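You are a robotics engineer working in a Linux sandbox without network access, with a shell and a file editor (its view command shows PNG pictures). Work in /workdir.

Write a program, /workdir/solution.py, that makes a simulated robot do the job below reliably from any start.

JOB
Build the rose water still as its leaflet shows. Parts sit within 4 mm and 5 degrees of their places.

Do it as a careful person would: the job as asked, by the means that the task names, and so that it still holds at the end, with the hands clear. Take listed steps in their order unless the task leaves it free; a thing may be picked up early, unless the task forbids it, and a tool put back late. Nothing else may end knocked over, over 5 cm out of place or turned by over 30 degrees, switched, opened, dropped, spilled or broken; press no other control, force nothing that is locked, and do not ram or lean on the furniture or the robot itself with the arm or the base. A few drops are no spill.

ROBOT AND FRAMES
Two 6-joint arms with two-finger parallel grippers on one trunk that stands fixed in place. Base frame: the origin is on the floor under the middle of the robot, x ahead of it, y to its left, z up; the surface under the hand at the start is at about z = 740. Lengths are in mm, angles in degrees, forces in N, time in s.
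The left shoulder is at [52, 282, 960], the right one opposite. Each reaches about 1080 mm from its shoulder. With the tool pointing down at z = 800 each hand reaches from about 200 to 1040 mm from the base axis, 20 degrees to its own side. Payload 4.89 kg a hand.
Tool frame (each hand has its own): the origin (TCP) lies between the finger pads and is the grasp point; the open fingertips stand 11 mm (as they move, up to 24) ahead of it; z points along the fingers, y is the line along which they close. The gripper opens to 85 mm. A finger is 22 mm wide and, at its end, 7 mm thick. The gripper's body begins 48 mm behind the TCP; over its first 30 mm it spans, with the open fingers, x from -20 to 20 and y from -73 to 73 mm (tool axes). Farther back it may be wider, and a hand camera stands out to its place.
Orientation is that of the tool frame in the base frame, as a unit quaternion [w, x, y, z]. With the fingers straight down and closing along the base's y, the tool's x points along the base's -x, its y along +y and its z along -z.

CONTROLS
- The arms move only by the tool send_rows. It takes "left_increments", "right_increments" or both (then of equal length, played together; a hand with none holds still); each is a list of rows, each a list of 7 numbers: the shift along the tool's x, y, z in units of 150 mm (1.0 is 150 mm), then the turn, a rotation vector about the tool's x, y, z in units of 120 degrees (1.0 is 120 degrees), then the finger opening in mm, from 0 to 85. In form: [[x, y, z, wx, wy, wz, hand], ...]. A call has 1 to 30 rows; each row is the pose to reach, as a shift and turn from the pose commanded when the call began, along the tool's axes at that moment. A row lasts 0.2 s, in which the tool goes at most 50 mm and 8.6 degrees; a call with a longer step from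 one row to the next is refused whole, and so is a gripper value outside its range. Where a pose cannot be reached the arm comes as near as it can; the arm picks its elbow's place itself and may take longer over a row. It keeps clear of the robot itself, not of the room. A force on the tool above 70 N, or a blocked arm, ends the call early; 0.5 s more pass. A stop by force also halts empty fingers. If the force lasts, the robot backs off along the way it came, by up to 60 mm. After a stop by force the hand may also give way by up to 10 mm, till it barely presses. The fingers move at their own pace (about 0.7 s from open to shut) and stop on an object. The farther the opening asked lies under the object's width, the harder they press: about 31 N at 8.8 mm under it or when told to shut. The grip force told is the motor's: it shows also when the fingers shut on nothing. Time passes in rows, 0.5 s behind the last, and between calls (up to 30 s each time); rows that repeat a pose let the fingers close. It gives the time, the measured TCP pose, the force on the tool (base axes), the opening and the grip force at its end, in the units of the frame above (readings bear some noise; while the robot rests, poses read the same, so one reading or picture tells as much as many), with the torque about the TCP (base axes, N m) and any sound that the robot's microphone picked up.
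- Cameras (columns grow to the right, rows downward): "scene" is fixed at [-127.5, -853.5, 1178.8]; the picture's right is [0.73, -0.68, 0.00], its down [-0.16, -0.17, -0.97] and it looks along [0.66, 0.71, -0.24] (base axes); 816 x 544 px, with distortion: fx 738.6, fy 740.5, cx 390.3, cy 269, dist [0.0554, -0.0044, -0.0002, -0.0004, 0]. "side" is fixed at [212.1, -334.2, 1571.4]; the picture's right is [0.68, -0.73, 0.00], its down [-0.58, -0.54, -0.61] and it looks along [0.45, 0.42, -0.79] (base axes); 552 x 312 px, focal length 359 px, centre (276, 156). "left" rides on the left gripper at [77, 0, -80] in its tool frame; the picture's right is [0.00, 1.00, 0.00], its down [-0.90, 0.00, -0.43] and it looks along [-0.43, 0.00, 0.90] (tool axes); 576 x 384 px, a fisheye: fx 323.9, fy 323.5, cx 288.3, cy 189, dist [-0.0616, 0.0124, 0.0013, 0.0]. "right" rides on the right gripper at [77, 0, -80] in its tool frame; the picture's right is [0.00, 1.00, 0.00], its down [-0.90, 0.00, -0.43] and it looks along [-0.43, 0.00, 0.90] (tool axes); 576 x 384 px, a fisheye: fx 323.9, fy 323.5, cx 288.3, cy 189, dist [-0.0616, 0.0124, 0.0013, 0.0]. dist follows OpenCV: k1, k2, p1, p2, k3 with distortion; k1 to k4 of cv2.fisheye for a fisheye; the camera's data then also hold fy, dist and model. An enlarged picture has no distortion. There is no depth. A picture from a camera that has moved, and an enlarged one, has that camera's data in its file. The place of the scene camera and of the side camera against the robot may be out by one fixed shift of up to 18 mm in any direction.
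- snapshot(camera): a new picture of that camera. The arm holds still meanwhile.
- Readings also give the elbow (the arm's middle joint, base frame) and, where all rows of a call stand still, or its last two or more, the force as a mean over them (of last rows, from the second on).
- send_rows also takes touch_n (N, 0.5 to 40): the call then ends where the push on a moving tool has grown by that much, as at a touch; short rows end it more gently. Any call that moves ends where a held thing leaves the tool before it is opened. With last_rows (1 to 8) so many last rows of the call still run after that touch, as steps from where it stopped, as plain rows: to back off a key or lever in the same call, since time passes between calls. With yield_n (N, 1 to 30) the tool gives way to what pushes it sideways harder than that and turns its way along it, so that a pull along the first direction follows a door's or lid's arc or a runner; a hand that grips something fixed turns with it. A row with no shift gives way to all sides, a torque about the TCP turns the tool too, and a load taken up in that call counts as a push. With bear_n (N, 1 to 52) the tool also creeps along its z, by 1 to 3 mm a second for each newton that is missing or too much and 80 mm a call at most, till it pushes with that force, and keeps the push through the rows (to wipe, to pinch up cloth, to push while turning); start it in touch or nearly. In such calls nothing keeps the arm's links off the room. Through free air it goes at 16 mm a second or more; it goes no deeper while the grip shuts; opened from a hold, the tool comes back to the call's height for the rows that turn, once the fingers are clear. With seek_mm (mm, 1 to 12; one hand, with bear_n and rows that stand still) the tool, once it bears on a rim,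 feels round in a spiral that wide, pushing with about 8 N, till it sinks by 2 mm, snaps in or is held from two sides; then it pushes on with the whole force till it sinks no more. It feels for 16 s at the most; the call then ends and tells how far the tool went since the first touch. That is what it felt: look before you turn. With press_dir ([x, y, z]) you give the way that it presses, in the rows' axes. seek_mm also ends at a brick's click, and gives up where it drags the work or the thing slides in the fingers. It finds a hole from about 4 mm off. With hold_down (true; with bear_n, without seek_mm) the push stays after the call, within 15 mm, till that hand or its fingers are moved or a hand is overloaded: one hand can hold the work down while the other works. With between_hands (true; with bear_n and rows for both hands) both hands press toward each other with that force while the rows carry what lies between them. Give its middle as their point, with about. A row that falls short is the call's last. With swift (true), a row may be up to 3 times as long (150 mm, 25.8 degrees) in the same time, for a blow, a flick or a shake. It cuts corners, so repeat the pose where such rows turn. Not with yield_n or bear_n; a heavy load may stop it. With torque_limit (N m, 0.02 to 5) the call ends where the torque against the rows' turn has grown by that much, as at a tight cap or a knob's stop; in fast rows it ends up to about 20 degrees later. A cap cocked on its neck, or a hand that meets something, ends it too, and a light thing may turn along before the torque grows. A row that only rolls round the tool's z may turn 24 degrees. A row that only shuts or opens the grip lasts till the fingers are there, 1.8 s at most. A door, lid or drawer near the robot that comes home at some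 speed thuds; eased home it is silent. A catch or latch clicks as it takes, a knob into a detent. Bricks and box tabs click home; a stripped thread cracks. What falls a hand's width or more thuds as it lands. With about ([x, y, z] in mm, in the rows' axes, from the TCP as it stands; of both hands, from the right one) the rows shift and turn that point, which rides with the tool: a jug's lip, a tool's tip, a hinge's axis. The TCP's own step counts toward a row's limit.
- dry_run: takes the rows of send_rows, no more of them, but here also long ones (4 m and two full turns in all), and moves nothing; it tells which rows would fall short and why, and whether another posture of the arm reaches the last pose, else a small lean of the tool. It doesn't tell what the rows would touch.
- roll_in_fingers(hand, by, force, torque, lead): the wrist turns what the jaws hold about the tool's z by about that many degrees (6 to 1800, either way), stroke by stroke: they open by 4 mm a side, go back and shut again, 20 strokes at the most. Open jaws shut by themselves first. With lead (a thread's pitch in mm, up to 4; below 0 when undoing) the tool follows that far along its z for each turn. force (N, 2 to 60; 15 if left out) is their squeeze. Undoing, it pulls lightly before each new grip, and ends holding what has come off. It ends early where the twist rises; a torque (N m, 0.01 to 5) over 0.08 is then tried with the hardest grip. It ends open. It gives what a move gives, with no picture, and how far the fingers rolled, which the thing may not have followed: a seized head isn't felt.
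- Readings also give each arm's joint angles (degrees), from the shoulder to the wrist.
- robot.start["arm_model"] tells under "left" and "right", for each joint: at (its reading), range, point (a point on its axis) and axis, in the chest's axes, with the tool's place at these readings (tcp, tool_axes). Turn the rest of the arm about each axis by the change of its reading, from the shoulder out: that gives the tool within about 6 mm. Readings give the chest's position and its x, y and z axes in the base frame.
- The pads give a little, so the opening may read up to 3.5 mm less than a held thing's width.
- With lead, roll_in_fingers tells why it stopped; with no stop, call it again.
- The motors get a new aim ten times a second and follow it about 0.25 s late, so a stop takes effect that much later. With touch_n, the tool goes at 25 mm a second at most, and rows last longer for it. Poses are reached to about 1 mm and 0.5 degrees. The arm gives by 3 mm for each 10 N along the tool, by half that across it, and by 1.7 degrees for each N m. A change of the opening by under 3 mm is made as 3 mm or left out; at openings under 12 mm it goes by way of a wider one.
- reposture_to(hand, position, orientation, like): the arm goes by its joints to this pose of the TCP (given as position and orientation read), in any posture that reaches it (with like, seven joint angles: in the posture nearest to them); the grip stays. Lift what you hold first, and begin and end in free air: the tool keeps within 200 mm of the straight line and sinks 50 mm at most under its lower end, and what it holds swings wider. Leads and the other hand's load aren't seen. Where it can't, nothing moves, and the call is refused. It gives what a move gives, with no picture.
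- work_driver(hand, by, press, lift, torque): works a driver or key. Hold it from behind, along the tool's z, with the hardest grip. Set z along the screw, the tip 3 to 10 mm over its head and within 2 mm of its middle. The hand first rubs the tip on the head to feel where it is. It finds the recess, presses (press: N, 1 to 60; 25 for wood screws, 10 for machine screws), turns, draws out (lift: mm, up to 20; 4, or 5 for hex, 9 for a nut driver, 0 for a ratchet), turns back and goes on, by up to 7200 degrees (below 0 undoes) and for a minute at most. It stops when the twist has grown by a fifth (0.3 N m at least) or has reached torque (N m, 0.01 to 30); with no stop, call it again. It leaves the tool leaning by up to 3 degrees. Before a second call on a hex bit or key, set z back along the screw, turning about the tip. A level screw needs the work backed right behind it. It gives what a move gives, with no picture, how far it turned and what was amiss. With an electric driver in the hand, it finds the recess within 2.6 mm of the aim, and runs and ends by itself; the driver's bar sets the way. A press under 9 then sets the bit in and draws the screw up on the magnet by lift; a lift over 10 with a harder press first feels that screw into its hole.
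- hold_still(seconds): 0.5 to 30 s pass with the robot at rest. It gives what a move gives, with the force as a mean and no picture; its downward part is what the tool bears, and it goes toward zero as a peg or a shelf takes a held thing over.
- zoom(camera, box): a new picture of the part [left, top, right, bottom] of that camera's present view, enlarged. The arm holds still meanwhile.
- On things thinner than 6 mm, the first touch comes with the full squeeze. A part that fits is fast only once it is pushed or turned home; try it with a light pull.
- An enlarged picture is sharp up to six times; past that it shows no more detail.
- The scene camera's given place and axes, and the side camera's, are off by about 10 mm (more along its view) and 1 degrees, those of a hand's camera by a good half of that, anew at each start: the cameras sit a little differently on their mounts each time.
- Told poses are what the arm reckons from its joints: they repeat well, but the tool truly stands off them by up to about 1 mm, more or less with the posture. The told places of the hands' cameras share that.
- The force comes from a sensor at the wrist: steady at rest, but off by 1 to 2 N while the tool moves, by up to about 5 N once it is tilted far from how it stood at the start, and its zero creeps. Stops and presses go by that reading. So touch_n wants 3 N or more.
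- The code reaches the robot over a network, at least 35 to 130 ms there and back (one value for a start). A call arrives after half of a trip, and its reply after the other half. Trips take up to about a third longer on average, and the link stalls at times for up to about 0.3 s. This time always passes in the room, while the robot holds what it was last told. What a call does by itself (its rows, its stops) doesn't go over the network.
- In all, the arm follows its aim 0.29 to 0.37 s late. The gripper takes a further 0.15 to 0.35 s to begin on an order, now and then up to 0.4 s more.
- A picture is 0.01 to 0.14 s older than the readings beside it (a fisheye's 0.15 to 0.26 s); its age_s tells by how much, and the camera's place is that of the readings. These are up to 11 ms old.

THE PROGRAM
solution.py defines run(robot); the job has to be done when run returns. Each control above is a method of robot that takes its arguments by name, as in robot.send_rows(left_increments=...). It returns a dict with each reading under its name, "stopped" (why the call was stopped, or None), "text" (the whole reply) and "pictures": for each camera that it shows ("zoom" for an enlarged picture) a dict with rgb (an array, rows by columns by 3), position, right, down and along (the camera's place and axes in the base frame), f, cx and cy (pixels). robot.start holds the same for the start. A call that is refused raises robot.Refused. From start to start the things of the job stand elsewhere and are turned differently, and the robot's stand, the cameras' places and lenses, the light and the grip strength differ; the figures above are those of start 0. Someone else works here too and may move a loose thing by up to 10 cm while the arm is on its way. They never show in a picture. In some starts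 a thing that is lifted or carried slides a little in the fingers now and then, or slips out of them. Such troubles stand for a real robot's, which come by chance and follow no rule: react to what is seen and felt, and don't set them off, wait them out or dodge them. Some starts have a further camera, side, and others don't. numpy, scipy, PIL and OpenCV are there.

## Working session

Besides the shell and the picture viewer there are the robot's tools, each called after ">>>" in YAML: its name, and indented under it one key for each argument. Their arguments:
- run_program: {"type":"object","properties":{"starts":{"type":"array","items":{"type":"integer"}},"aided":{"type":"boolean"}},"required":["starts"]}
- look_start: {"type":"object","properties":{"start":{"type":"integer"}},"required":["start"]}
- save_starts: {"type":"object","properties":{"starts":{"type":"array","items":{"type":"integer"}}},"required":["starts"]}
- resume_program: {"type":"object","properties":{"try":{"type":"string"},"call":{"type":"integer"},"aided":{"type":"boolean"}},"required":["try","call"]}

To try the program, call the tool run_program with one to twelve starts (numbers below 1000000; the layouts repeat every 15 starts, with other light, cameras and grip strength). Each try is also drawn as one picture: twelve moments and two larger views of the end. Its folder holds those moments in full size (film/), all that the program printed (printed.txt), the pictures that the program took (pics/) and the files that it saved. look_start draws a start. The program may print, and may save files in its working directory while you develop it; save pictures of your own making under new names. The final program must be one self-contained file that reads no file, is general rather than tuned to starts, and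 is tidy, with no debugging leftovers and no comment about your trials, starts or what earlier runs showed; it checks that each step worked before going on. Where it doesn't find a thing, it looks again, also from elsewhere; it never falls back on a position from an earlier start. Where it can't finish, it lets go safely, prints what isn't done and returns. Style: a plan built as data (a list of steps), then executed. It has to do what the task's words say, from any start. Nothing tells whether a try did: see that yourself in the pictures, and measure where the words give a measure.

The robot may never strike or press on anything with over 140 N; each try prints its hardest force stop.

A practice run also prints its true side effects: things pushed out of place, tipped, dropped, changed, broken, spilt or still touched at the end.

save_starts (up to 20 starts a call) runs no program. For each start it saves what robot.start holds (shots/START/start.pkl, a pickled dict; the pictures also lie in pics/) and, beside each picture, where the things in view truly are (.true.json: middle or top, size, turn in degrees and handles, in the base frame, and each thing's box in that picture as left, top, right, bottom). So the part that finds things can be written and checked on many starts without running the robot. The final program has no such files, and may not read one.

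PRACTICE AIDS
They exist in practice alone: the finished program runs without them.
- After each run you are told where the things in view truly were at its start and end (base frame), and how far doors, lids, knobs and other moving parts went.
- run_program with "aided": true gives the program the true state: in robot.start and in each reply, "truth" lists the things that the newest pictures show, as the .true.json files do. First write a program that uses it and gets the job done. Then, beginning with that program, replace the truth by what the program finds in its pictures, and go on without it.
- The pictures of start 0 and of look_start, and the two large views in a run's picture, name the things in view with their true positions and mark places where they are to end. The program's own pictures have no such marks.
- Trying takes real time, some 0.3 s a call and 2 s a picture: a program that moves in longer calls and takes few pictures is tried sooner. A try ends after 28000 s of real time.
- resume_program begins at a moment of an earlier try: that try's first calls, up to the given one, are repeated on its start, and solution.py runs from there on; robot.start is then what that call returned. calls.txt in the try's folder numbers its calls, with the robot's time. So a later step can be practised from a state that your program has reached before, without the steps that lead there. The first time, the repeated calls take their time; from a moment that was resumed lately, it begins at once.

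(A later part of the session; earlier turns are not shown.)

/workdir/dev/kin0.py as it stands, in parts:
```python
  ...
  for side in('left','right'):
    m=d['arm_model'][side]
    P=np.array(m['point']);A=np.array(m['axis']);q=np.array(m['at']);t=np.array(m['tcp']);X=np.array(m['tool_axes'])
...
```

```bash
cd /workdir && d=$(ls -d runs/* | tail -1); cat $d/printed.txt | cut -c1-330 | grep -v '^right_\|^chest'; ls $d/pics
```

```text
move 4 dt 1.0 t 1.7 err [0.  0.6 0. ] [-0.11 -0.04  0.02] None [] [3.1, 23.5, 0.0, 72.0, 70.6, 88.6, 2.8]
time: 1.7
left_position: [600.0, 250.6, 1050.0]
left_orientation: [-0.216, 0.0, 0.976, -0.001]
left_contact_force: [-1.1, 0.2, -0.3]
left_moment: [0.0, -0.13, -0.01]
left_width: 85.2
left_grasp_force: 0.1
left_joint angles: [3.1, 23.5, 0.0, 72.0, 70.6, 88.6, 2.8]
left_elbow: [229.0, 403.8, 1350.1]
left joints allow a turn about the tool's z of: [170.0, -170.0]
0.8389229774475098 taken
{'position': array([ 564.8,  252. , 1154.7]), 'right': array([ 7.0e-04,  1.0e+00, -1.1e-03]), 'down': array([ 1.0e+00, -6.0e-04,  9.1e-03]), 'along': array([ 0.0091, -0.0011, -1.    ]), 'f': 323.9, 'cx': 288.3, 'cy': 189.0, 'fy': 323.5, 'dist': array([-0.0616,  0.0124,  0.0013,  0.    ]), 'model': 'fisheye', 'age_s': 0.226}
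0.6370546817779541 1.76 times; it has an f, cx and cy of its own
{'position': array([ 564.8,  252. , 1154.7]), 'right': array([ 7.0e-04,  1.0e+00, -1.2e-03]), 'down': array([ 1.0e+00, -7.0e-04,  8.9e-03]), 'along': array([ 0.0089, -0.0012, -1.    ]), 'f': 571.2, 'cx': 288.5, 'cy': 281.3, 'age_s': 0.219} (576, 576, 3)
{'position': array([ 564.7,  252. , 1154.8]), 'right': array([ 7.0e-04,  1.0e+00, -1.2e-03]), 'down': array([ 1.0e+00, -7.0e-04,  8.9e-03]), 'along': array([ 0.0089, -0.0012, -1.    ]), 'f': 134.3, 'cx': 287.8, 'cy': 287.8, 'age_s': 0.223} (576, 576, 3)
{'position': array([ 564.7,  252. , 1154.8]), 'right': array([ 7.0e-04,  1.0e+00, -1.2e-03]), 'down': array([ 1.0e+00, -7.0e-04,  8.9e-03]), 'along': array([ 0.0089, -0.0012, -1.    ]), 'f': 266.9, 'cx': 572.1, 'cy': 572.1, 'age_s': 0.216} (576, 576, 3)
{'position': array([ 564.7,  252. , 1154.8]), 'right': array([ 7.0e-04,  1.0e+00, -1.2e-03]), 'down': array([ 1.0e+00, -7.0e-04,  8.9e-03]), 'along': array([ 0.0089, -0.0012, -1.    ]), 'f': 1193.8, 'cx': -432.7, 'cy': 1.7, 'age_s': 0.22} (576, 576, 3)
move 1 dt 0.7 t 3.2 err [ 0.1 -1.  -0.1] [-0.14 -0.04 -0.09] None [] [3.2, 23.6, 0.0, 71.9, 70.6, 88.6, 2.9]
move 9 dt 1.5 t 5.9 err [ 0.1  1.3 -0.6] [ 0.   0.  -0.1] None [] [11.6, 30.1, 0.0, 80.2, 110.4, 90.0, 71.6]
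move 1 dt 1.0 t 7.0 err [-0.1  0.   0.6] [-0.1  -0.06 -0.1 ] None [] [11.7, 30.2, 0.0, 80.0, 110.2, 89.9, 71.6]
move 1 dt 0.6 t 8.1 err [ 0.5  0.  -0.5] [0.24 0.27 0.41] None [] [11.8, 30.6, 0.0, 79.3, 109.5, 90.2, 72.2]
time: 9.7
left_position: [701.5, 150.0, 949.6]
left_orientation: [-0.001, -0.503, 0.864, 0.003]
left_contact_force: [-0.5, 0.3, -0.1]
left_mean force: [-0.39, 0.3, -0.1]
left_moment: [-0.03, -0.06, 0.01]
left_width: 85.2
left_grasp_force: 0.1
left_joint angles: [11.8, 30.6, 0.0, 79.3, 109.5, 90.2, 72.2]
left_elbow: [269.8, 368.9, 1325.8]
move 11 dt 1.6 t 12.8 err [-0.3 -0.2  0.1] [ 0.26 -0.18 -0.19] None [] [8.6, 33.1, 0.0, 88.5, 151.3, 84.5, -10.3]
every row is in reach
None
000_left.json
000_left.png
000_right.json
000_right.png
000_scene.json
000_scene.png
000_side.json
000_side.png
002_left.json
002_left.png
003_zoom.json
003_zoom.png
004_zoom.json
004_zoom.png
005_zoom.json
005_zoom.png
006_zoom.json
006_zoom.png
```

```bash
cd /workdir && cat > dev/ex2.py <<'E'
import numpy as np, time, pickle
from scipy.spatial.transform import Rotation as Rot
def pose(r,h):
    w,x,y,z=r[h+'_orientation']; return np.array(r[h+'_position'],float),Rot.from_quat([x,y,z,w]).as_matrix()
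DOWN=np.diag([-1.,1,-1])
def ori(yaw,tilt=0,roll=0):
    return Rot.from_euler('z',yaw,degrees=True).as_matrix()@Rot.from_euler('y',-tilt,degrees=True).as_matrix()@DOWN@Rot.from_euler('z',roll,degrees=True).as_matrix()
class B:
    def __init__(s,robot): s.robot=robot; s.r=robot.start; s.aim={h:pose(s.r,h) for h in('left','right')}
    def move(s,h,p,R,w=85,step=40,hold=1,**kw):
        p0,R0=s.aim[h]; d=R0.T@(np.array(p)-p0); v=Rot.from_matrix(R0.T@R).as_rotvec(degrees=True)
        n=int(max(1,np.ceil(np.linalg.norm(d)/step),np.ceil(np.linalg.norm(v)/8)))
        rows=[[*(d*k/n/150),*(v*k/n/120),w] for k in range(1,n+1)]
        s.r=s.robot.send_rows(**{h+'_increments':rows+[rows[-1]]*hold},**kw)
        s.aim[h]=(np.array(p,float),R)
        p1,R1=pose(s.r,h)
        print('move',np.round(np.array(p)-p0,1),'t',s.r['time'],'err',np.round(p1-p,1),np.round(Rot.from_matrix(R1@R.T).as_rotvec(degrees=True),2),s.r['stopped'],s.r[h+'_contact_force'],s.r[h+'_width'],np.round(p1,1))
def run(robot):
    b=B(robot)
    R=ori(0)
    p=np.array([560.,-340,900])
    b.move('right',p,R)
    for d in [(0,0,0),(0,0,0),(0,.5,0),(0,.5,0),(0,.5,0),(0,.5,0),(0,-.5,0),(0,-.5,0),(0,-.5,0),(0,-.5,0),(.5,0,0),(.5,0,0),(.5,0,0),(-.5,0,0),(-.5,0,0),(-.5,0,0),(0,0,-5),(0,0,-5),(0,0,-5),(0,0,-20),(0,0,20),(0,30,0),(0,-30,0),(0,0,0)]:
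        p=p+d; b.move('right',p,R)
    b.move('right',p,R,hold=8)
    for w in (85,60,40,20,0):
        b.move('right',p,R,w=w,hold=4)
        robot.snapshot(camera='right')
        pic=robot.start['pictures']['scene']
        q=p+[0,0,70]-pic['position']; u=pic['cx']+pic['f']*(q@pic['right'])/(q@pic['along']); v=pic['cy']+pic['f']*(q@pic['down'])/(q@pic['along'])
        if w in(85,0): robot.zoom(camera='scene',box=[u-135,v-90,u+135,v+90])
    b.move('right',[560,-340,790],R,w=0)
    b.move('right',[560,-340,745],R,w=0,step=3,touch_n=4)
    print(b.r['text'])
    q=pose(b.r,'right')[0]
    b.aim['right']=(q,R)
    b.move('right',q,R,w=0)
    b.move('right',q+[0,0,30],R,w=0)
    for w in (20,40,60,85):
        b.move('right',[560,-340,780],R,w=w,hold=4)
        b.move('right',[560,-340,745],R,w=w,step=1.5,touch_n=4)
        q=pose(b.r,'right')[0]
        b.aim['right']=(q,R)
        b.move('right',q+[0,0,30],R,w=w)
E
cp dev/ex2.py solution.py
```

```text
(no output)
```

>>> run_program:
  starts: [0]

```text
start 0: the program ran to its end; ended at 75 s after 54 calls; force stops 0; side effects: none; picture: runs/004_start0/film.png
truly, at the start (base frame, mm): still base middle [747.0, 101.0, 798.0], turned -78.0 degrees; boiler middle [559.0, 336.0, 772.0], turned -79.0 degrees; column middle [688.0, 404.0, 764.0], turned -94.0 degrees; petal basket middle [564.0, 151.0, 765.0], turned 56.0 degrees; dome middle [677.0, 301.0, 769.0], turned -76.0 degrees; flask middle [903.0, 134.0, 767.0], turned -128.0 degrees; funnel middle [629.0, -248.0, 755.0], turned 135.0 degrees; cooler shelf middle [629.0, -132.0, 756.0], turned -107.0 degrees; cooler cup middle [542.0, -21.0, 768.0], turned -58.0 degrees; cooling coil middle [889.0, -134.0, 804.0], turned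 -94.0 degrees; thermometer middle [822.0, -114.0, 750.0], turned -5.0 degrees; swan neck middle [862.0, 370.0, 798.0], turned -105.0 degrees; shelf rest middle [629.0, -132.0, 746.0], turned -107.0 degrees; neck block middle [858.0, 356.0, 765.0], turned -105.0 degrees; coil block middle [887.0, -162.0, 761.0], turned -94.0 degrees; tray middle [620.0, -685.0, 754.0], turned -90.0 degrees
truly, at the end (base frame, mm): still base middle [747.0, 101.0, 798.0], turned -78.0 degrees; boiler middle [559.0, 336.0, 772.0], turned -79.0 degrees; column middle [688.0, 404.0, 764.0], turned -94.0 degrees; petal basket middle [564.0, 151.0, 765.0], turned 56.0 degrees; dome middle [677.0, 301.0, 769.0], turned -76.0 degrees; flask middle [903.0, 134.0, 767.0], turned -128.0 degrees; funnel middle [629.0, -248.0, 755.0], turned 135.0 degrees; cooler shelf middle [629.0, -132.0, 756.0], turned -107.0 degrees; cooler cup middle [542.0, -21.0, 768.0], turned -58.0 degrees; cooling coil middle [889.0, -134.0, 804.0], turned -94.0 degrees; thermometer middle [822.0, -114.0, 750.0], turned -5.0 degrees; swan neck middle [862.0, 370.0, 798.0], turned -105.0 degrees; shelf rest middle [629.0, -132.0, 746.0], turned -107.0 degrees; tray middle [620.0, -685.0, 754.0], turned -90.0 degrees; neck block middle [858.0, 356.0, 765.0], turned -105.0 degrees; coil block middle [887.0, -162.0, 761.0], turned -94.0 degrees
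ht joints allow a turn about the tool's z of: [180.0, -160.0]
chest position: [0.1, -0.0, 960.0]
chest axes: [[1.0, 0.0, 0.0], [0.0, 1.0, 0.0], [0.0, 0.0, 1.0]]
stopped in row 11 (right hand): the force on the tool changed by as much as was asked; the commanded pose now lies on the row's line, as far along as the tool got
move [0. 0. 0.] t 47.0 err [0. 0. 0.] [0. 0. 0.] None [0.4, 0.5, -0.5] 0.0 [ 559.9 -339.9  763.9]
move [ 0.  0. 30.] t 48.2 err [-0.2 -0.2  0. ] [0. 0. 0.] None [0.7, -0.2, -0.5] 0.0 [ 559.7 -340.1  793.9]
move [  0.1  -0.1 -13.9] t 49.9 err [-0.1  0.  -0.3] [0. 0. 0.] None [-0.5, 0.2, 0.6] 19.9 [ 559.9 -340.   779.7]
move [  0.   0. -35.] t 53.1 err [ 0.3 -0.3 18.9] [0. 0. 0.] stopped in row 13 (right hand): the force on the tool changed by as much as was asked; the commanded pose now lies on the row's line, as far along as the tool got [0.2, 0.3, 0.8] 19.9 [ 560.3 -340.3  763.9]
move [ 0.  0. 30.] t 54.2 err [-0.5  0.2 -0.1] [0. 0. 0.] None [-0.8, 0.3, -0.5] 19.9 [ 559.8 -340.1  793.8]
move [ -0.3   0.3 -13.9] t 55.9 err [-0.1 -0.1  0.1] [0. 0. 0.] None [-0.3, 0.3, 0.1] 40.0 [ 559.9 -340.1  780.1]
move [  0.   0. -35.] t 59.4 err [-0.4  0.5 17.5] [0.   0.11 0.  ] stopped in row 14 (right hand): the force on the tool changed by as much as was asked; the commanded pose now lies on the row's line, as far along as the tool got [-0.7, 0.8, 0.8] 40.0 [ 559.6 -339.5  762.5]
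move [ 0.  0. 30.] t 60.5 err [ 0.1 -0.2 -0.1] [0. 0. 0.] None [-0.2, 0.5, -0.4] 40.0 [ 559.7 -339.7  792.4]
move [  0.4  -0.5 -12.5] t 62.2 err [ 0.  -0.1 -0.1] [0. 0. 0.] None [0.3, 0.4, -0.2] 60.0 [ 560.  -340.1  779.9]
move [  0.   0. -35.] t 66.1 err [ 0.4 -0.3 13.6] [0. 0. 0.] stopped in row 17 (right hand): the force on the tool changed by as much as was asked; the commanded pose now lies on the row's line, as far along as the tool got [-0.5, 0.6, 0.4] 60.0 [ 560.4 -340.3  758.6]
move [ 0.  0. 30.] t 67.2 err [-0.6  0.   0.2] [0. 0. 0.] None [-0.1, 0.5, -0.8] 60.0 [ 559.8 -340.3  788.8]
move [-0.4  0.3 -8.6] t 68.9 err [-0.3  0.   0.2] [0. 0. 0.] None [-0.6, -0.3, 0.3] 84.8 [ 559.7 -340.   780.2]
move [  0.   0. -35.] t 74.2 err [ 0.1 -0.1  5.8] [0. 0. 0.] stopped in row 24 (right hand): the force on the tool changed by as much as was asked; the commanded pose now lies on the row's line, as far along as the tool got [0.1, 0.7, -0.6] 85.2 [ 560.1 -340.1  750.8]
move [ 0.  0. 30.] t 75.3 err [-0.1  0.  -0.4] [0. 0. 0.] None [-0.7, 0.4, 0.3] 84.8 [ 560.  -340.1  780.4]
```

```bash
cd /workdir && d=$(ls -d runs/* | tail -1); cat $d/printed.txt | cut -c1-200 | grep -v '^left_\|^chest'; ls $d/pics | grep png
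```

```text
move [-63.2 -12.8 -99.4] t 1.5 err [ 0.  -0.1  0.4] [0. 0. 0.] None [0.1, 0.4, 0.0] 85.2 [ 560.  -340.1  900.4]
move [0. 0. 0.] t 2.6 err [0.  0.  0.4] [0. 0. 0.] None [-0.1, 0.4, 0.0] 85.2 [ 560.  -340.   900.4]
move [0. 0. 0.] t 3.8 err [0.  0.  0.4] [0. 0. 0.] None [0.0, 0.4, -0.1] 85.2 [ 560.  -340.   900.4]
move [0.  0.5 0. ] t 4.9 err [ 0.  -0.5  0.4] [0. 0. 0.] None [0.0, 0.6, 0.0] 85.2 [ 560.  -340.   900.4]
move [0.  0.5 0. ] t 6.0 err [ 0.   0.  -0.5] [0. 0. 0.] None [0.2, 0.1, 0.2] 85.2 [ 560.  -339.   899.5]
move [0.  0.5 0. ] t 7.1 err [ 0.  -0.5 -0.5] [0. 0. 0.] None [0.1, 0.1, 0.1] 85.2 [ 560.  -339.   899.5]
move [0.  0.5 0. ] t 8.2 err [-0.2  0.  -0.2] [0. 0. 0.] None [0.4, 0.1, 0.0] 85.2 [ 559.8 -338.   899.8]
move [ 0.  -0.5  0. ] t 9.3 err [-0.2  0.5 -0.2] [0. 0. 0.] None [0.4, 0.2, 0.0] 85.2 [ 559.8 -338.   899.8]
move [ 0.  -0.5  0. ] t 10.4 err [ 0.1 -0.1  0. ] [0. 0. 0.] None [-0.3, 0.3, -0.1] 85.2 [ 560.1 -339.1  900. ]
move [ 0.  -0.5  0. ] t 11.6 err [ 0.1  0.4 -0.1] [0. 0. 0.] None [-0.4, 0.3, -0.3] 85.2 [ 560.1 -339.1  899.9]
move [ 0.  -0.5  0. ] t 12.7 err [ 0.   0.1 -0.2] [0. 0. 0.] None [-0.4, 0.0, -0.6] 85.2 [ 560.  -339.9  899.8]
move [0.5 0.  0. ] t 13.8 err [-0.5  0.1 -0.3] [0. 0. 0.] None [-0.5, -0.4, -0.4] 85.2 [ 560.  -339.9  899.7]
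move [0.5 0.  0. ] t 14.9 err [ 0.1  0.1 -0.1] [0. 0. 0.] None [-0.5, -0.1, -0.3] 85.2 [ 561.1 -339.9  899.9]
move [0.5 0.  0. ] t 16.0 err [-0.4  0.1 -0.1] [0. 0. 0.] None [-0.6, 0.1, -0.1] 85.2 [ 561.1 -339.9  899.9]
move [-0.5  0.   0. ] t 17.1 err [ 0.1  0.1 -0.1] [0. 0. 0.] None [-0.4, 0.0, 0.0] 85.2 [ 561.1 -339.9  899.9]
move [-0.5  0.   0. ] t 18.2 err [ 0.6  0.1 -0.1] [0. 0. 0.] None [-0.5, -0.1, -0.3] 85.2 [ 561.1 -339.9  899.9]
move [-0.5  0.   0. ] t 19.4 err [-0.2  0.1  0.1] [0. 0. 0.] None [-0.2, 0.3, -0.2] 85.2 [ 559.8 -339.9  900.1]
move [ 0.  0. -5.] t 20.5 err [ 0.   0.  -0.1] [0. 0. 0.] None [-0.8, -0.6, 0.3] 85.2 [ 560.  -340.   894.9]
move [ 0.  0. -5.] t 21.6 err [-0.1  0.1 -0.2] [0. 0. 0.] None [-0.1, 0.7, 0.0] 85.2 [ 559.9 -339.9  889.8]
move [ 0.  0. -5.] t 22.7 err [-0.2  0.1 -0.2] [0. 0. 0.] None [-0.8, 0.4, 0.4] 85.2 [ 559.8 -339.9  884.8]
move [  0.   0. -20.] t 23.8 err [0.1 0.1 0.1] [0. 0. 0.] None [-0.7, -0.1, 0.4] 85.2 [ 560.1 -339.9  865.1]
move [ 0.  0. 20.] t 24.9 err [ 0.1 -0.1  0.3] [0. 0. 0.] None [-0.2, 0.1, -0.3] 85.2 [ 560.1 -340.1  885.3]
move [ 0. 30.  0.] t 26.1 err [-0.2  0.3 -0.1] [0. 0. 0.] None [-0.9, -0.3, -0.6] 85.2 [ 559.8 -309.7  884.9]
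move [  0. -30.   0.] t 27.2 err [0.  0.1 0.3] [0. 0. 0.] None [-0.3, 0.6, 0.1] 85.2 [ 560.  -339.9  885.3]
move [0. 0. 0.] t 28.3 err [0.  0.3 0.2] [0. 0. 0.] None [-0.4, 0.9, 0.0] 85.2 [ 560.  -339.7  885.2]
move [0. 0. 0.] t 30.8 err [0.  0.3 0.3] [0. 0. 0.] None [-0.3, 0.9, 0.1] 85.2 [ 560.  -339.7  885.3]
move [0. 0. 0.] t 32.5 err [0.  0.3 0.2] [0. 0. 0.] None [-0.3, 0.6, 0.0] 85.2 [ 560.  -339.7  885.2]
move [0. 0. 0.] t 35.0 err [0.  0.3 0.3] [0. 0. 0.] None [-0.4, 0.8, 0.0] 60.4 [ 560.  -339.7  885.3]
move [0. 0. 0.] t 37.1 err [0.  0.3 0.3] [0. 0. 0.] None [-0.4, 0.7, 0.0] 40.4 [ 560.  -339.7  885.3]
move [0. 0. 0.] t 39.3 err [0.  0.3 0.3] [0. 0. 0.] None [-0.4, 0.7, -0.1] 20.4 [ 560.  -339.7  885.3]
move [0. 0. 0.] t 41.5 err [0.  0.3 0.3] [0. 0. 0.] None [-0.3, 0.8, -0.2] 0.0 [ 560.  -339.7  885.3]
move [  0.   0. -95.] t 43.2 err [-0.2  0.1 -0.1] [0. 0. 0.] None [0.0, 0.2, -0.3] 0.0 [ 559.8 -339.9  789.9]
move [  0.   0. -45.] t 45.9 err [-0.1  0.1 18.9] [0. 0. 0.] stopped in row 11 (right hand): the force on the tool changed by as much as was asked; the commanded pose now lies on the row's line, as fa
time: 45.9
right_position: [559.9, -339.9, 763.9]
right_orientation: [0.0, 0.0, 1.0, 0.0]
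right_contact_force: [0.2, 0.8, 0.4]
right_moment: [-0.05, 0.03, 0.03]
right_width: 0.0
right_grasp_force: 22.9
right_joint angles: [-6.3, 26.0, 0.0, 123.0, 149.0, 90.0, -6.3]
right_elbow: [246.0, -432.9, 1341.9]
right joints allow a turn about the tool's z of: [180.0, -160.0]
stopped in row 11 (right hand): the force on the tool changed by as much as was asked; the commanded pose now lies on the row's line, as far along as the tool got
move [0. 0. 0.] t 47.0 err [0. 0. 0.] [0. 0. 0.] None [0.4, 0.5, -0.5] 0.0 [ 559.9 -339.9  763.9]
move [ 0.  0. 30.] t 48.2 err [-0.2 -0.2  0. ] [0. 0. 0.] None [0.7, -0.2, -0.5] 0.0 [ 559.7 -340.1  793.9]
move [  0.1  -0.1 -13.9] t 49.9 err [-0.1  0.  -0.3] [0. 0. 0.] None [-0.5, 0.2, 0.6] 19.9 [ 559.9 -340.   779.7]
move [  0.   0. -35.] t 53.1 err [ 0.3 -0.3 18.9] [0. 0. 0.] stopped in row 13 (right hand): the force on the tool changed by as much as was asked; the commanded pose now lies on the row's line, as fa
move [ 0.  0. 30.] t 54.2 err [-0.5  0.2 -0.1] [0. 0. 0.] None [-0.8, 0.3, -0.5] 19.9 [ 559.8 -340.1  793.8]
move [ -0.3   0.3 -13.9] t 55.9 err [-0.1 -0.1  0.1] [0. 0. 0.] None [-0.3, 0.3, 0.1] 40.0 [ 559.9 -340.1  780.1]
move [  0.   0. -35.] t 59.4 err [-0.4  0.5 17.5] [0.   0.11 0.  ] stopped in row 14 (right hand): the force on the tool changed by as much as was asked; the commanded pose now lies on the row's line,
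move [ 0.  0. 30.] t 60.5 err [ 0.1 -0.2 -0.1] [0. 0. 0.] None [-0.2, 0.5, -0.4] 40.0 [ 559.7 -339.7  792.4]
move [  0.4  -0.5 -12.5] t 62.2 err [ 0.  -0.1 -0.1] [0. 0. 0.] None [0.3, 0.4, -0.2] 60.0 [ 560.  -340.1  779.9]
move [  0.   0. -35.] t 66.1 err [ 0.4 -0.3 13.6] [0. 0. 0.] stopped in row 17 (right hand): the force on the tool changed by as much as was asked; the commanded pose now lies on the row's line, as fa
move [ 0.  0. 30.] t 67.2 err [-0.6  0.   0.2] [0. 0. 0.] None [-0.1, 0.5, -0.8] 60.0 [ 559.8 -340.3  788.8]
move [-0.4  0.3 -8.6] t 68.9 err [-0.3  0.   0.2] [0. 0. 0.] None [-0.6, -0.3, 0.3] 84.8 [ 559.7 -340.   780.2]
move [  0.   0. -35.] t 74.2 err [ 0.1 -0.1  5.8] [0. 0. 0.] stopped in row 24 (right hand): the force on the tool changed by as much as was asked; the commanded pose now lies on the row's line, as fa
move [ 0.  0. 30.] t 75.3 err [-0.1  0.  -0.4] [0. 0. 0.] None [-0.7, 0.4, 0.3] 84.8 [ 560.  -340.1  780.4]
000_left.png
000_right.png
000_scene.png
000_side.png
033_right.png
034_zoom.png
037_right.png
039_right.png
041_right.png
044_right.png
045_zoom.png
```

```bash
cd /workdir && cat > dev/mont.py <<'E'
import sys
from PIL import Image, ImageDraw
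def mont(files,cols,out,scale=1.0,label=True):
    ims=[Image.open(f).convert('RGB') if isinstance(f,str) else Image.fromarray(f) for f in files]
    if scale!=1: ims=[i.resize((int(i.width*scale),int(i.height*scale)),Image.LANCZOS) for i in ims]
    w=max(i.width for i in ims);h=max(i.height for i in ims)
    W=Image.new('RGB',(w*cols,h*((len(ims)+cols-1)//cols)))
    for k,i in enumerate(ims):
        W.paste(i,((k%cols)*w,(k//cols)*h))
        if label and isinstance(files[k],str): ImageDraw.Draw(W).text(((k%cols)*w+3,(k//cols)*h+3),files[k].split('/')[-1][:-4],fill='yellow')
    W.save(out)
if __name__=='__main__':
    mont(sys.argv[3:],int(sys.argv[1]),'/workdir/pics/m1.png',float(sys.argv[2]))
E
d=runs/004_start0/pics; python3 - <<'E'
import sys; sys.path.insert(0,'dev')
from mont import mont
from PIL import Image
import numpy as np
d='runs/004_start0/pics/'
a=[np.array(Image.open(d+f).convert('RGB')) for f in('034_zoom.png','045_zoom.png')]
a=[(255*(x[:,120:696]/255.)**0.6).astype('uint8') for x in a]
b=[(255*(np.array(Image.open(d+f'0{k}_right.png').convert('RGB'))/255.)**0.7).astype('uint8') for k in(33,37,39,44)]
mont([a[0],a[1],b[0],b[1],b[2],b[3]],3,'pics/m1.png',0.85)
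E
```

```text
(no output)
```

View /workdir/pics/m1.png

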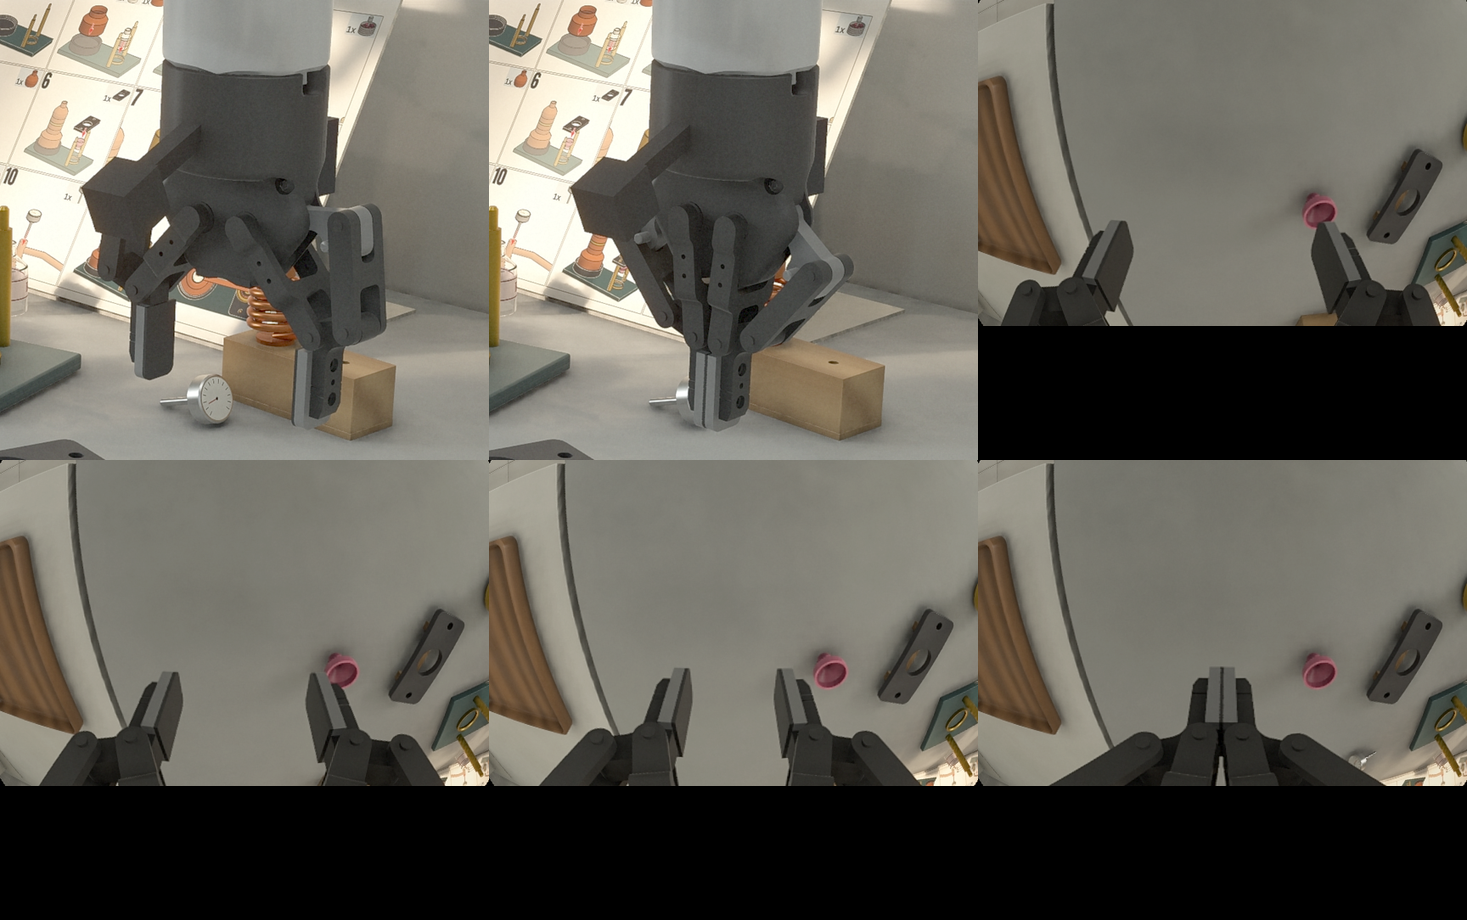

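```bash
cd /workdir && cat > src/a_head.py <<'E'
"""Build the rose water still with two arms, guided by the hand cameras.

Lengths are in mm. Angles are in degrees unless a name says otherwise. A pose is a 4 x 4 matrix in the base frame.
"""
import itertools
from collections import namedtuple

import cv2
import numpy as np
from scipy import ndimage, optimize
from scipy.spatial.transform import Rotation

E
cat > src/b_kin.py <<'E'

# ---------------------------------------------------------------------------------------------------- poses

UP = np.array([0.0, 0.0, 1.0])


def unit(v):
    v = np.asarray(v, float)
    return v / np.maximum(np.linalg.norm(v, axis=-1, keepdims=True), 1e-9)


def turn(vector):
    """The rotation matrix (or matrices) of a rotation vector in degrees."""
    return Rotation.from_rotvec(np.asarray(vector, float), degrees=True).as_matrix()


def turn_vector(matrix):
    return Rotation.from_matrix(matrix).as_rotvec(degrees=True)


def pose(position=(0, 0, 0), rotation=np.eye(3)):
    """A pose, or a stack of poses where the arguments are stacks."""
    position, rotation = np.asarray(position, float), np.asarray(rotation, float)
    out = np.zeros(np.broadcast_shapes(position.shape[:-1], rotation.shape[:-2]) + (4, 4))
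    out[..., :3, :3], out[..., :3, 3], out[..., 3, 3] = rotation, position, 1
    return out


def spin(angle):
    """The pose (or poses) that turns about z."""
    return pose(rotation=turn(np.multiply.outer(angle, UP)))


def inverse(frame):
    back = np.swapaxes(frame[..., :3, :3], -1, -2)
    return pose(-(back @ frame[..., :3, 3:])[..., 0], back)


def carry(frame, points):
    """Points given in a frame (or in each of a stack of frames), in the frame's parent."""
    return np.asarray(points, float) @ np.swapaxes(frame[..., :3, :3], -1, -2) + frame[..., None, :3, 3]


def shifted(frame, by):
    return pose(frame[..., :3, 3] + by, frame[..., :3, :3])


def frame_from(position, z, y):
    """The pose with this z axis whose y axis is nearest to the one given."""
    z = unit(z)
    x = unit(np.cross(y, z))
    return pose(position, np.stack(np.broadcast_arrays(x, np.cross(z, x), z), axis=-1))


def heading(frame):
    return np.degrees(np.arctan2(frame[1, 0], frame[0, 0]))


def angle_between(a, b):
    return np.degrees(np.arccos(np.clip(np.sum(unit(a) * unit(b), axis=-1), -1, 1)))


def sweep(start, end, step=12.0, step_angle=4.0, long_way=False):
    """Poses after start up to end: a straight line, a turn about the vertical and the least tilt that remains."""
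    x, y, z, w = Rotation.from_matrix(end[:3, :3] @ start[:3, :3].T).as_quat()
    twist = (np.degrees(2 * np.arctan2(z, w)) + 180) % 360 - 180
    if long_way:
        twist -= np.copysign(360, twist)
    tilt = turn_vector(turn(-twist * UP) @ end[:3, :3] @ start[:3, :3].T)
    way = end[:3, 3] - start[:3, 3]
    count = int(np.ceil(max(np.linalg.norm(way) / step, np.hypot(twist, np.linalg.norm(tilt)) / step_angle, 1)))
    share = np.arange(1, count + 1)[:, None] / count
    return pose(start[:3, 3] + share * way, turn(share * twist * UP) @ turn(share * tilt) @ start[:3, :3])


# ---------------------------------------------------------------------------------------------------- the arms

class Linkage:
    """The kinematics of one arm in its elbow-up posture, measured off the robot's own arm model."""

    JOINT_MARGIN = 4.0
    LEAST_ELBOW_BEND = 14.0

    def __init__(self, start, hand):
        model = start["arm_model"][hand]
        point, axis = np.array(model["point"]), np.array(model["axis"])
        self.side = 1 if hand == "left" else -1
        self.root = point[0] + np.array(start["chest position"])
        self.upper = np.linalg.norm(np.cross(point[3] - point[1], axis[1]))
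        self.fore = np.linalg.norm(np.cross(point[4] - point[3], axis[1]))
        self.offset = abs((point[5] - point[0]) @ axis[1])
        self.wrist = abs((point[6] - point[5]) @ axis[5])
        self.reach = abs((np.array(model["tcp"]) - point[5]) @ axis[6])
        self.limits = np.array(model["range"], float)[[0, 1, 3, 4, 5, 6]]
        self.limits[2, 0] = self.LEAST_ELBOW_BEND
        self.limits[4] = 25, 155

    def solve(self, tools):
        """For a stack of tool poses: the joint angles, the least room to a joint limit, and the joints' places."""
        x, z = tools[:, :3, 0], tools[:, :3, 2]
        centre = tools[:, :3, 3] - self.reach * z
        way = centre - self.root
        sideways = np.clip(self.offset / np.hypot(way[:, 0], way[:, 1]), -1, 1)
        swing = np.arctan2(way[:, 1], way[:, 0]) + self.side * np.arcsin(sideways)
        ahead = np.stack([np.cos(swing), np.sin(swing), 0 * swing], axis=1)
        across = np.cross(UP, ahead)
        link = unit(np.cross(z, across))
        way = way - self.wrist * link
        far, high = np.sum(way * ahead, axis=1), way[:, 2]
        cosine = (far ** 2 + high ** 2 - self.upper ** 2 - self.fore ** 2) / (2 * self.upper * self.fore)
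        bend = np.arccos(np.clip(cosine, -1, 1))
        lift = np.arctan2(far, high) - np.arctan2(self.fore * np.sin(bend), self.upper + self.fore * np.cos(bend))
        pitch = lift + bend + np.arctan2(link[:, 2], np.sum(link * ahead, axis=1))
        pitch = (pitch + np.radians(77)) % (2 * np.pi) - np.radians(77)
        lean = np.arccos(np.clip(-self.side * np.sum(z * across, axis=1), -1, 1))
        roll = self.side * np.arctan2(np.sum(np.cross(link, x) * z, axis=1), -np.sum(link * x, axis=1))
        angles = np.degrees(np.stack([-self.side * swing, lift, bend, pitch, lean, roll], axis=1))
        room = np.minimum(angles - self.limits[:, 0], self.limits[:, 1] - angles).min(axis=1) - self.JOINT_MARGIN
        elbow = self.root + self.upper * (np.sin(lift)[:, None] * ahead + np.cos(lift)[:, None] * UP)
        knuckle = centre - self.wrist * link
        places = np.stack([elbow, knuckle + self.side * self.offset * across, knuckle, centre], axis=1)
        return angles, room, places

    def follows(self, tools):
        """Whether the arm can go through these poses one after the other."""
        angles, room, _ = self.solve(tools)
        return room.min() > 0 and (len(tools) < 2 or np.abs(np.diff(angles, axis=0)).max() < 25)

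E
cat > dev/collect1.py <<'E'

import pickle
def tool_of(r,h):
    w,x,y,z=r[h+'_orientation']; return pose(r[h+'_position'],Rotation.from_quat([x,y,z,w]).as_matrix())
CAM=pose([77,0,-80],np.array([[0,1,0],[-0.9024,0,-0.4309],[-0.4309,0,0.9024]]).T)
class B:
    def __init__(s,robot):
        s.robot=robot; s.r=robot.start; s.aim={h:tool_of(s.r,h) for h in('left','right')}; s.k={h:Linkage(robot.start,h) for h in s.aim}; s.log=[]
    def go(s,h,T,w=85):
        for lw in(False,True):
            P=sweep(s.aim[h],T,40,7,lw)
            if s.k[h].follows(np.concatenate([s.aim[h][None],P])): break
        else: return False
        for i in range(0,len(P),28):
            Q=inverse(s.aim[h])@P[i:i+28]
            rows=[[*(q[:3,3]/150),*(turn_vector(q[:3,:3])/120),w] for q in Q]
            s.r=s.robot.send_rows(**{h+'_increments':rows+rows[-1:]*2}); s.aim[h]=P[i:i+28][-1]
            if s.r['stopped']: print(s.r['stopped'])
        e=np.abs(np.array(s.r[h+'_joint angles'])[[0,1,3,4,5,6]]-s.k[h].solve(T[None])[0][0]).max()
        if e>1: print('joint diff',e)
        return True
    def view(s,h,target,dist,az,el,size,name):
        d=-np.array([np.cos(np.radians(el))*np.cos(np.radians(az)),np.cos(np.radians(el))*np.sin(np.radians(az)),np.sin(np.radians(el))])
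        hz=np.array([np.cos(np.radians(az)),np.sin(np.radians(az)),0])
        for sign in(1,-1):
            C=frame_from(target-d*dist,d,-hz*sign if el>80 else (-UP if sign<0 else UP))
            C=C@pose(rotation=turn([-10,0,0]))
            T=C@inverse(CAM)
            if T[2,2]>-0.45 or T[2,3]<895 or C[2,3]<900 or T[0,3]>930: continue
            if s.k[h].solve(T[None])[1][0]<0: continue
            up=shifted(s.aim[h],[0,0,max(0,930-s.aim[h][2,3])])
            if not s.go(h,T): continue
            a=s.robot.snapshot(camera=h)['pictures'][h]
            c=carry(inverse(C),[target])[0]; u=288+324*c[0]/c[2]; v=189+324*c[1]/c[2]; r=324*size/dist
            b=s.robot.zoom(camera=h,box=[max(u-r,0),max(v-r,0),min(u+r,576),min(v+r,384)])['pictures']['zoom']
            s.log.append(dict(name=name,hand=h,tool=tool_of(s.r,h),full=a,zoom=b)); print(name,h,az,el,'ok'); return
        print(name,h,az,el,'no')
def run(robot):
    b=B(robot)
    T={t['name']:t for t in robot.start['truth']}
    D=np.diag([-1.,1,-1])
    def views(h,names):
        for n in names:
            c=np.array(T[n]['centre']); size=max(T[n]['size'])*0.62+8
            big=size>70
            for az,el in((180,89),(180,55),(90,55),(-90,55),(0,58),(150,36),(-140,36)):
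                b.view(h,c,(330 if big else 260) if el>40 else 340,az,el,size,n)
    b.go('right',pose([400,-650,1050],D))
    views('left',['still base','boiler','column','dome','swan neck','flask','petal basket'])
    b.go('left',pose([400,650,1050],D))
    views('right',['still base','funnel','cooler cup','cooling coil','cooler shelf','thermometer'])
    pickle.dump(b.log,open('log.pkl','wb'))
E
cat src/a_head.py src/b_kin.py dev/collect1.py > solution.py
cat > dev/t.py <<'E'
import pickle,sys
exec(open('src/a_head.py').read()+open('src/b_kin.py').read()+open('dev/collect1.py').read())
d=pickle.load(open('shots/3/start.pkl','rb'))
for h in('left','right'):
    k=Linkage(d,h); print(vars(k)); print(k.solve(tool_of(d,h)[None]),d[h+'_joint angles'],d[h+'_elbow'])
E
python3 dev/t.py | grep -v '^  *\['
```

```text
{'side': 1, 'root': array([ 60.1, 419.9, 960.1]), 'upper': np.float64(424.9773260150656), 'fore': np.float64(391.9888634351246), 'offset': np.float64(134.01558999999997), 'wrist': np.float64(99.99894000000009), 'reach': np.float64(242.09682999999998), 'limits': array([[-170.,  170.],
(array([[-18.36560325,  12.0082659 ,  86.26144609,  98.26971199,
         90.        , -18.36560325]]), array([61.]), array([[[ 144.01419692,  447.75859768, 1375.77780037],
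{'side': -1, 'root': array([  60.1, -420.1,  960.1]), 'upper': np.float64(424.9880030683659), 'fore': np.float64(391.9466185679855), 'offset': np.float64(133.97524999999996), 'wrist': np.float64(99.95706999999994), 'reach': np.float64(242.06688), 'limits': array([[-170.,  170.],
(array([[14.25181452, 14.87800362, 82.49870382, 97.40491807, 89.88893525,
        14.25184186]]), array([60.88893525]), array([[[ 165.8622788 , -393.23623749, 1370.84016288],
```

>>> run_program:
  starts: [1]
  aided: true

```text
start 1: the program ran to its end; ended at 323 s after 241 calls; force stops 0; side effects: none; picture: runs/005_start1/film.png
truly, at the start (base frame, mm): still base middle [619.0, -12.0, 798.0], turned -88.0 degrees; boiler middle [524.0, 226.0, 772.0], turned 16.0 degrees; column middle [388.0, 299.0, 764.0], turned -59.0 degrees; petal basket middle [909.0, 219.0, 765.0], turned 144.0 degrees; dome middle [691.0, 401.0, 769.0], turned 66.0 degrees; flask middle [418.0, 29.0, 767.0], turned -21.0 degrees; funnel middle [493.0, -87.0, 755.0], turned -71.0 degrees; cooler shelf middle [679.0, -386.0, 756.0], turned -121.0 degrees; cooler cup middle [415.0, -151.0, 768.0], turned -44.0 degrees; cooling coil middle [708.0, -227.0, 804.0], turned -57.0 degrees; thermometer middle [549.0, -377.0, 750.0], turned -167.0 degrees; swan neck middle [687.0, 259.0, 798.0], turned -87.0 degrees; coil block middle [723.0, -251.0, 761.0], turned -57.0 degrees; shelf rest middle [679.0, -386.0, 746.0], turned -121.0 degrees; neck block middle [687.0, 244.0, 765.0], turned -87.0 degrees; still leaflet middle [903.0, -111.0, 873.0], turned -94.0 degrees
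truly, at the end (base frame, mm): still base middle [619.0, -12.0, 798.0], turned -88.0 degrees; boiler middle [524.0, 226.0, 772.0], turned 16.0 degrees; column middle [388.0, 299.0, 764.0], turned -59.0 degrees; petal basket middle [909.0, 219.0, 765.0], turned 144.0 degrees; dome middle [691.0, 401.0, 769.0], turned 66.0 degrees; flask middle [418.0, 29.0, 767.0], turned -21.0 degrees; funnel middle [493.0, -87.0, 755.0], turned -71.0 degrees; cooler shelf middle [679.0, -386.0, 756.0], turned -121.0 degrees; cooler cup middle [415.0, -151.0, 768.0], turned -44.0 degrees; cooling coil middle [708.0, -227.0, 804.0], turned -57.0 degrees; thermometer middle [549.0, -377.0, 750.0], turned -167.0 degrees; swan neck middle [687.0, 259.0, 798.0], turned -87.0 degrees; shelf rest middle [679.0, -386.0, 746.0], turned -121.0 degrees; coil block middle [723.0, -251.0, 761.0], turned -57.0 degrees; still leaflet middle [903.0, -111.0, 873.0], turned -94.0 degrees; neck block middle [687.0, 244.0, 765.0], turned -87.0 degrees

petal basket left 180 55 ok
joint diff 92.21635930312661
petal basket left 90 55 ok
petal basket left -90 55 no
petal basket left 0 58 no
joint diff 132.7005676356492
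petal basket left 150 36 ok
joint diff 220.58523808857024
petal basket left -140 36 ok
joint diff 111.04949210729237
joint diff 2.8248553391463815
still base right 180 89 ok
joint diff 1.8273925512487068
still base right 180 55 ok
joint diff 3.942346678155296
still base right 90 55 ok
joint diff 1.556195250116204
still base right -90 55 ok
joint diff 7.050317530891704
still base right 0 58 ok
joint diff 46.870432818235386
still base right 150 36 ok
joint diff 41.59797290275367
still base right -140 36 ok
joint diff 31.93887309864278
funnel right 180 89 ok
joint diff 46.1719688880583
funnel right 180 55 ok
joint diff 39.954542287131744
funnel right 90 55 ok
joint diff 38.40712060936792
funnel right -90 55 ok
joint diff 29.958461072042645
funnel right 0 58 ok
joint diff 31.88238422118073
funnel right 150 36 ok
joint diff 24.505063192542192
funnel right -140 36 ok
joint diff 26.612309434264333
cooler cup right 180 89 ok
joint diff 25.909007843302582
cooler cup right 180 55 ok
joint diff 21.939990661817347
cooler cup right 90 55 ok
joint diff 27.66374834055263
cooler cup right -90 55 ok
joint diff 26.101385060293467
cooler cup right 0 58 ok
joint diff 31.74091677341714
cooler cup right 150 36 ok
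cooler cup right -140 36 no
joint diff 51.59969498162514
cooling coil right 180 89 ok
joint diff 15.89661689848343
cooling coil right 180 55 ok
joint diff 19.083672666684862
cooling coil right 90 55 ok
joint diff 32.81806231148086
cooling coil right -90 55 ok
cooling coil right 0 58 no
joint diff 27.7850751463883
cooling coil right 150 36 ok
joint diff 26.662230883902424
cooling coil right -140 36 ok
joint diff 63.74192415428951
cooler shelf right 180 89 ok
joint diff 23.84630721062419
cooler shelf right 180 55 ok
joint diff 19.02729931194476
cooler shelf right 90 55 ok
joint diff 47.49944782213318
cooler shelf right -90 55 ok
cooler shelf right 0 58 no
joint diff 24.669145039377597
cooler shelf right 150 36 ok
joint diff 36.30432763613588
cooler shelf right -140 36 ok
joint diff 29.213702084574678
thermometer right 180 89 ok
joint diff 23.278389656039067
thermometer right 180 55 ok
joint diff 22.652948481304733
thermometer right 90 55 ok
joint diff 33.45775675286414
thermometer right -90 55 ok
thermometer right 0 58 no
joint diff 35.8425156902217
thermometer right 150 36 ok
thermometer right -140 36 no
```

```bash
cd /workdir && d=$(ls -d runs/* | tail -1); cat $d/printed.txt | grep -v ' ok$' | head -40; grep -c ' ok$' $d/printed.txt; ls $d
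```

```text
boiler left 0 58 no
joint diff 134.46700386911516
joint diff 65.2434790994133
joint diff 93.2519977612245
joint diff 55.27128200837849
joint diff 96.3094079038648
column left 0 58 no
column left 150 36 no
joint diff 183.6408539706782
joint diff 40.039585253814145
joint diff 51.8875028996766
joint diff 54.389624800519705
joint diff 52.89147315959233
dome left 0 58 no
joint diff 64.5777903357974
joint diff 68.34438748206755
joint diff 43.922592556246954
joint diff 65.36077713809489
joint diff 45.296289595414194
joint diff 57.155697928530984
swan neck left 0 58 no
joint diff 69.49259559760296
joint diff 78.34514163801848
joint diff 70.2031306847066
joint diff 136.30083441377832
joint diff 90.14422649668678
joint diff 86.78869010033593
joint diff 33.28959076402923
joint diff 148.75874667768198
joint diff 253.27521866887622
petal basket left 180 89 no
joint diff 147.97878770768386
joint diff 92.21635930312661
petal basket left -90 55 no
petal basket left 0 58 no
joint diff 132.7005676356492
joint diff 220.58523808857024
joint diff 111.04949210729237
joint diff 2.8248553391463815
joint diff 1.8273925512487068
78
calls.txt
film
film.png
log.pkl
pics
printed.txt
solution.py
```

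```bash
cd /workdir && d=runs/005_start1; head -32 $d/printed.txt | tr '\n' ';'; head -70 $d/calls.txt | grep -v 'zoom\|snap' | tr '\n' ';'; cat > dev/t.py <<'E'
import pickle,sys
exec(open('src/a_head.py').read()+open('src/b_kin.py').read()+open('dev/collect1.py').read())
d=pickle.load(open('shots/1/start.pkl','rb'))
L=pickle.load(open('runs/005_start1/log.pkl','rb'))
np.set_printoptions(suppress=True,precision=1,linewidth=200)
for l in L[8:20]+L[40:50]:
    k=Linkage(d,l['hand']); print(l['name'],l['tool'][:3,3],np.round(l['tool'][:3,2],2).tolist(),k.solve(l['tool'][None])[0])
E
python3 dev/t.py; python3 dev/mont.py 10 0.28 $(ls runs/005_start1/pics/*zoom.png)
```

```text
still base left 180 89 ok;still base left 180 55 ok;still base left 90 55 ok;still base left -90 55 ok;still base left 0 58 ok;still base left 150 36 ok;still base left -140 36 ok;boiler left 180 89 ok;boiler left 180 55 ok;boiler left 90 55 ok;boiler left -90 55 ok;boiler left 0 58 no;boiler left 150 36 ok;joint diff 134.46700386911516;boiler left -140 36 ok;joint diff 65.2434790994133;column left 180 89 ok;joint diff 93.2519977612245;column left 180 55 ok;joint diff 55.27128200837849;column left 90 55 ok;joint diff 96.3094079038648;column left -90 55 ok;column left 0 58 no;column left 150 36 no;joint diff 183.6408539706782;column left -140 36 ok;joint diff 40.039585253814145;dome left 180 89 ok;joint diff 51.8875028996766;dome left 180 55 ok;joint diff 54.389624800519705;1 3.3 s send_rows;2 5.6 s send_rows;5 7.8 s send_rows;8 11.6 s send_rows;11 18.1 s send_rows;14 24.9 s send_rows;15 28.1 s send_rows;18 33.8 s send_rows;21 37.2 s send_rows;24 40.4 s send_rows;27 42.6 s send_rows;30 46.4 s send_rows;33 52.8 s send_rows;36 57.6 s send_rows;39 58.6 s send_rows;42 61.9 s send_rows;45 64.1 s send_rows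;48 67.9 s send_rows;51 74.3 s send_rows;54 77.1 s send_rows;57 81.1 s send_rows;60 83.3 s send_rows;63 87.1 s send_rows;66 93.5 s send_rows;69 98.3 s send_rows;boiler [474.  225.8 935.3] [0.34, -0.0, -0.94] [[  9.9  -4.4 134.7 149.8  93.2   9.4]]
boiler [523.9 275.8 935.1] [0.0, -0.34, -0.94] [[ -9.    2.8 120.7 120.5  70.5 -99.4]]
boiler [524.2 175.9 935.4] [0.0, 0.33, -0.94] [[ 21.2  15.  104.7 112.6 108.  112.2]]
boiler [381.6 308.6 956.8] [0.54, -0.32, -0.78] [[-33.2 -50.3 158.  127.3  56.  -57.4]]
boiler [381.6 304.1 957. ] [0.55, -0.3, -0.78] [[-30.6 -49.3 158.4 131.1  57.7 -52.7]]
column [563.1 332.3 927.4] [-0.09, 0.23, -0.97] [[  1.   12.5 108.7 115.8 103.2 -66.9]]
column [526.4 425.3 927.2] [0.12, -0.31, -0.94] [[-28.    0.4 124.7 122.7  70.6 -96.9]]
column [591.1 397.1 927.6] [-0.31, -0.13, -0.94] [[ -13.6   19.7   96.2   96.7   86.9 -172.5]]
column [498.3 360.9 927.8] [0.31, 0.12, -0.94] [[ -7.3  -5.3 136.8 150.6  94.7  13.2]]
column [399.4 457.5 949. ] [0.55, -0.3, -0.78] [[-62.9 -39.6 151.6 110.7  51.4 -91.8]]
dome [769.1  88.4 933.1] [-0.09, 0.23, -0.97] [[ 18.5  50.5  46.2  87.5 100.7 -48.7]]
dome [732.1 181.1 933.5] [0.12, -0.31, -0.94] [[  2.6  28.8  89.5 126.5  72.1 -64.5]]
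petal basket [271.3 353.1 954.3] [-0.36, -0.59, -0.72] [[ -40.3  -21.4  135.4   71.7   77.2 -163.5]]
still base [ 663.6  -21.9 1030.6] [-0.25, -0.0, -0.97] [[21.1 40.1 49.5 76.  85.1 20.5]]
still base [ 524.7  -22.6 1018. ] [0.34, 0.0, -0.94] [[ 32.   11.1 102.9 130.9 100.2  30.3]]
still base [ 614.8   67.7 1017.8] [0.0, -0.33, -0.94] [[ 36.   43.4  47.   78.9 105.8 127.5]]
still base [ 615.1 -112.1 1018.4] [0.01, 0.33, -0.94] [[  9.5  15.5  93.8 113.   71.1 -79.6]]
still base [ 688.7  -27.4 1022.5] [-0.28, 0.02, -0.96] [[  19.4   44.6   42.8   72.1   83.4 -156.5]]
still base [515.5  55.2 990.5] [0.56, 0.05, -0.82] [[ 41.7  18.5 105.8 153.1 109.9  31.6]]
still base [635.4 -91.3 983.2] [0.11, 0.59, -0.8] [[  5.3  18.2 103.8 133.6  54.5 -64. ]]
funnel [654.7 -37.4 916.8] [-0.27, -0.15, -0.95] [[ 22.5  43.6  59.8  85.6  92.  -12.4]]
funnel [573.1 -95.1 922.1] [0.21, 0.19, -0.96] [[ 16.7  15.9 111.9 142.7  82.9 -17.2]]
```

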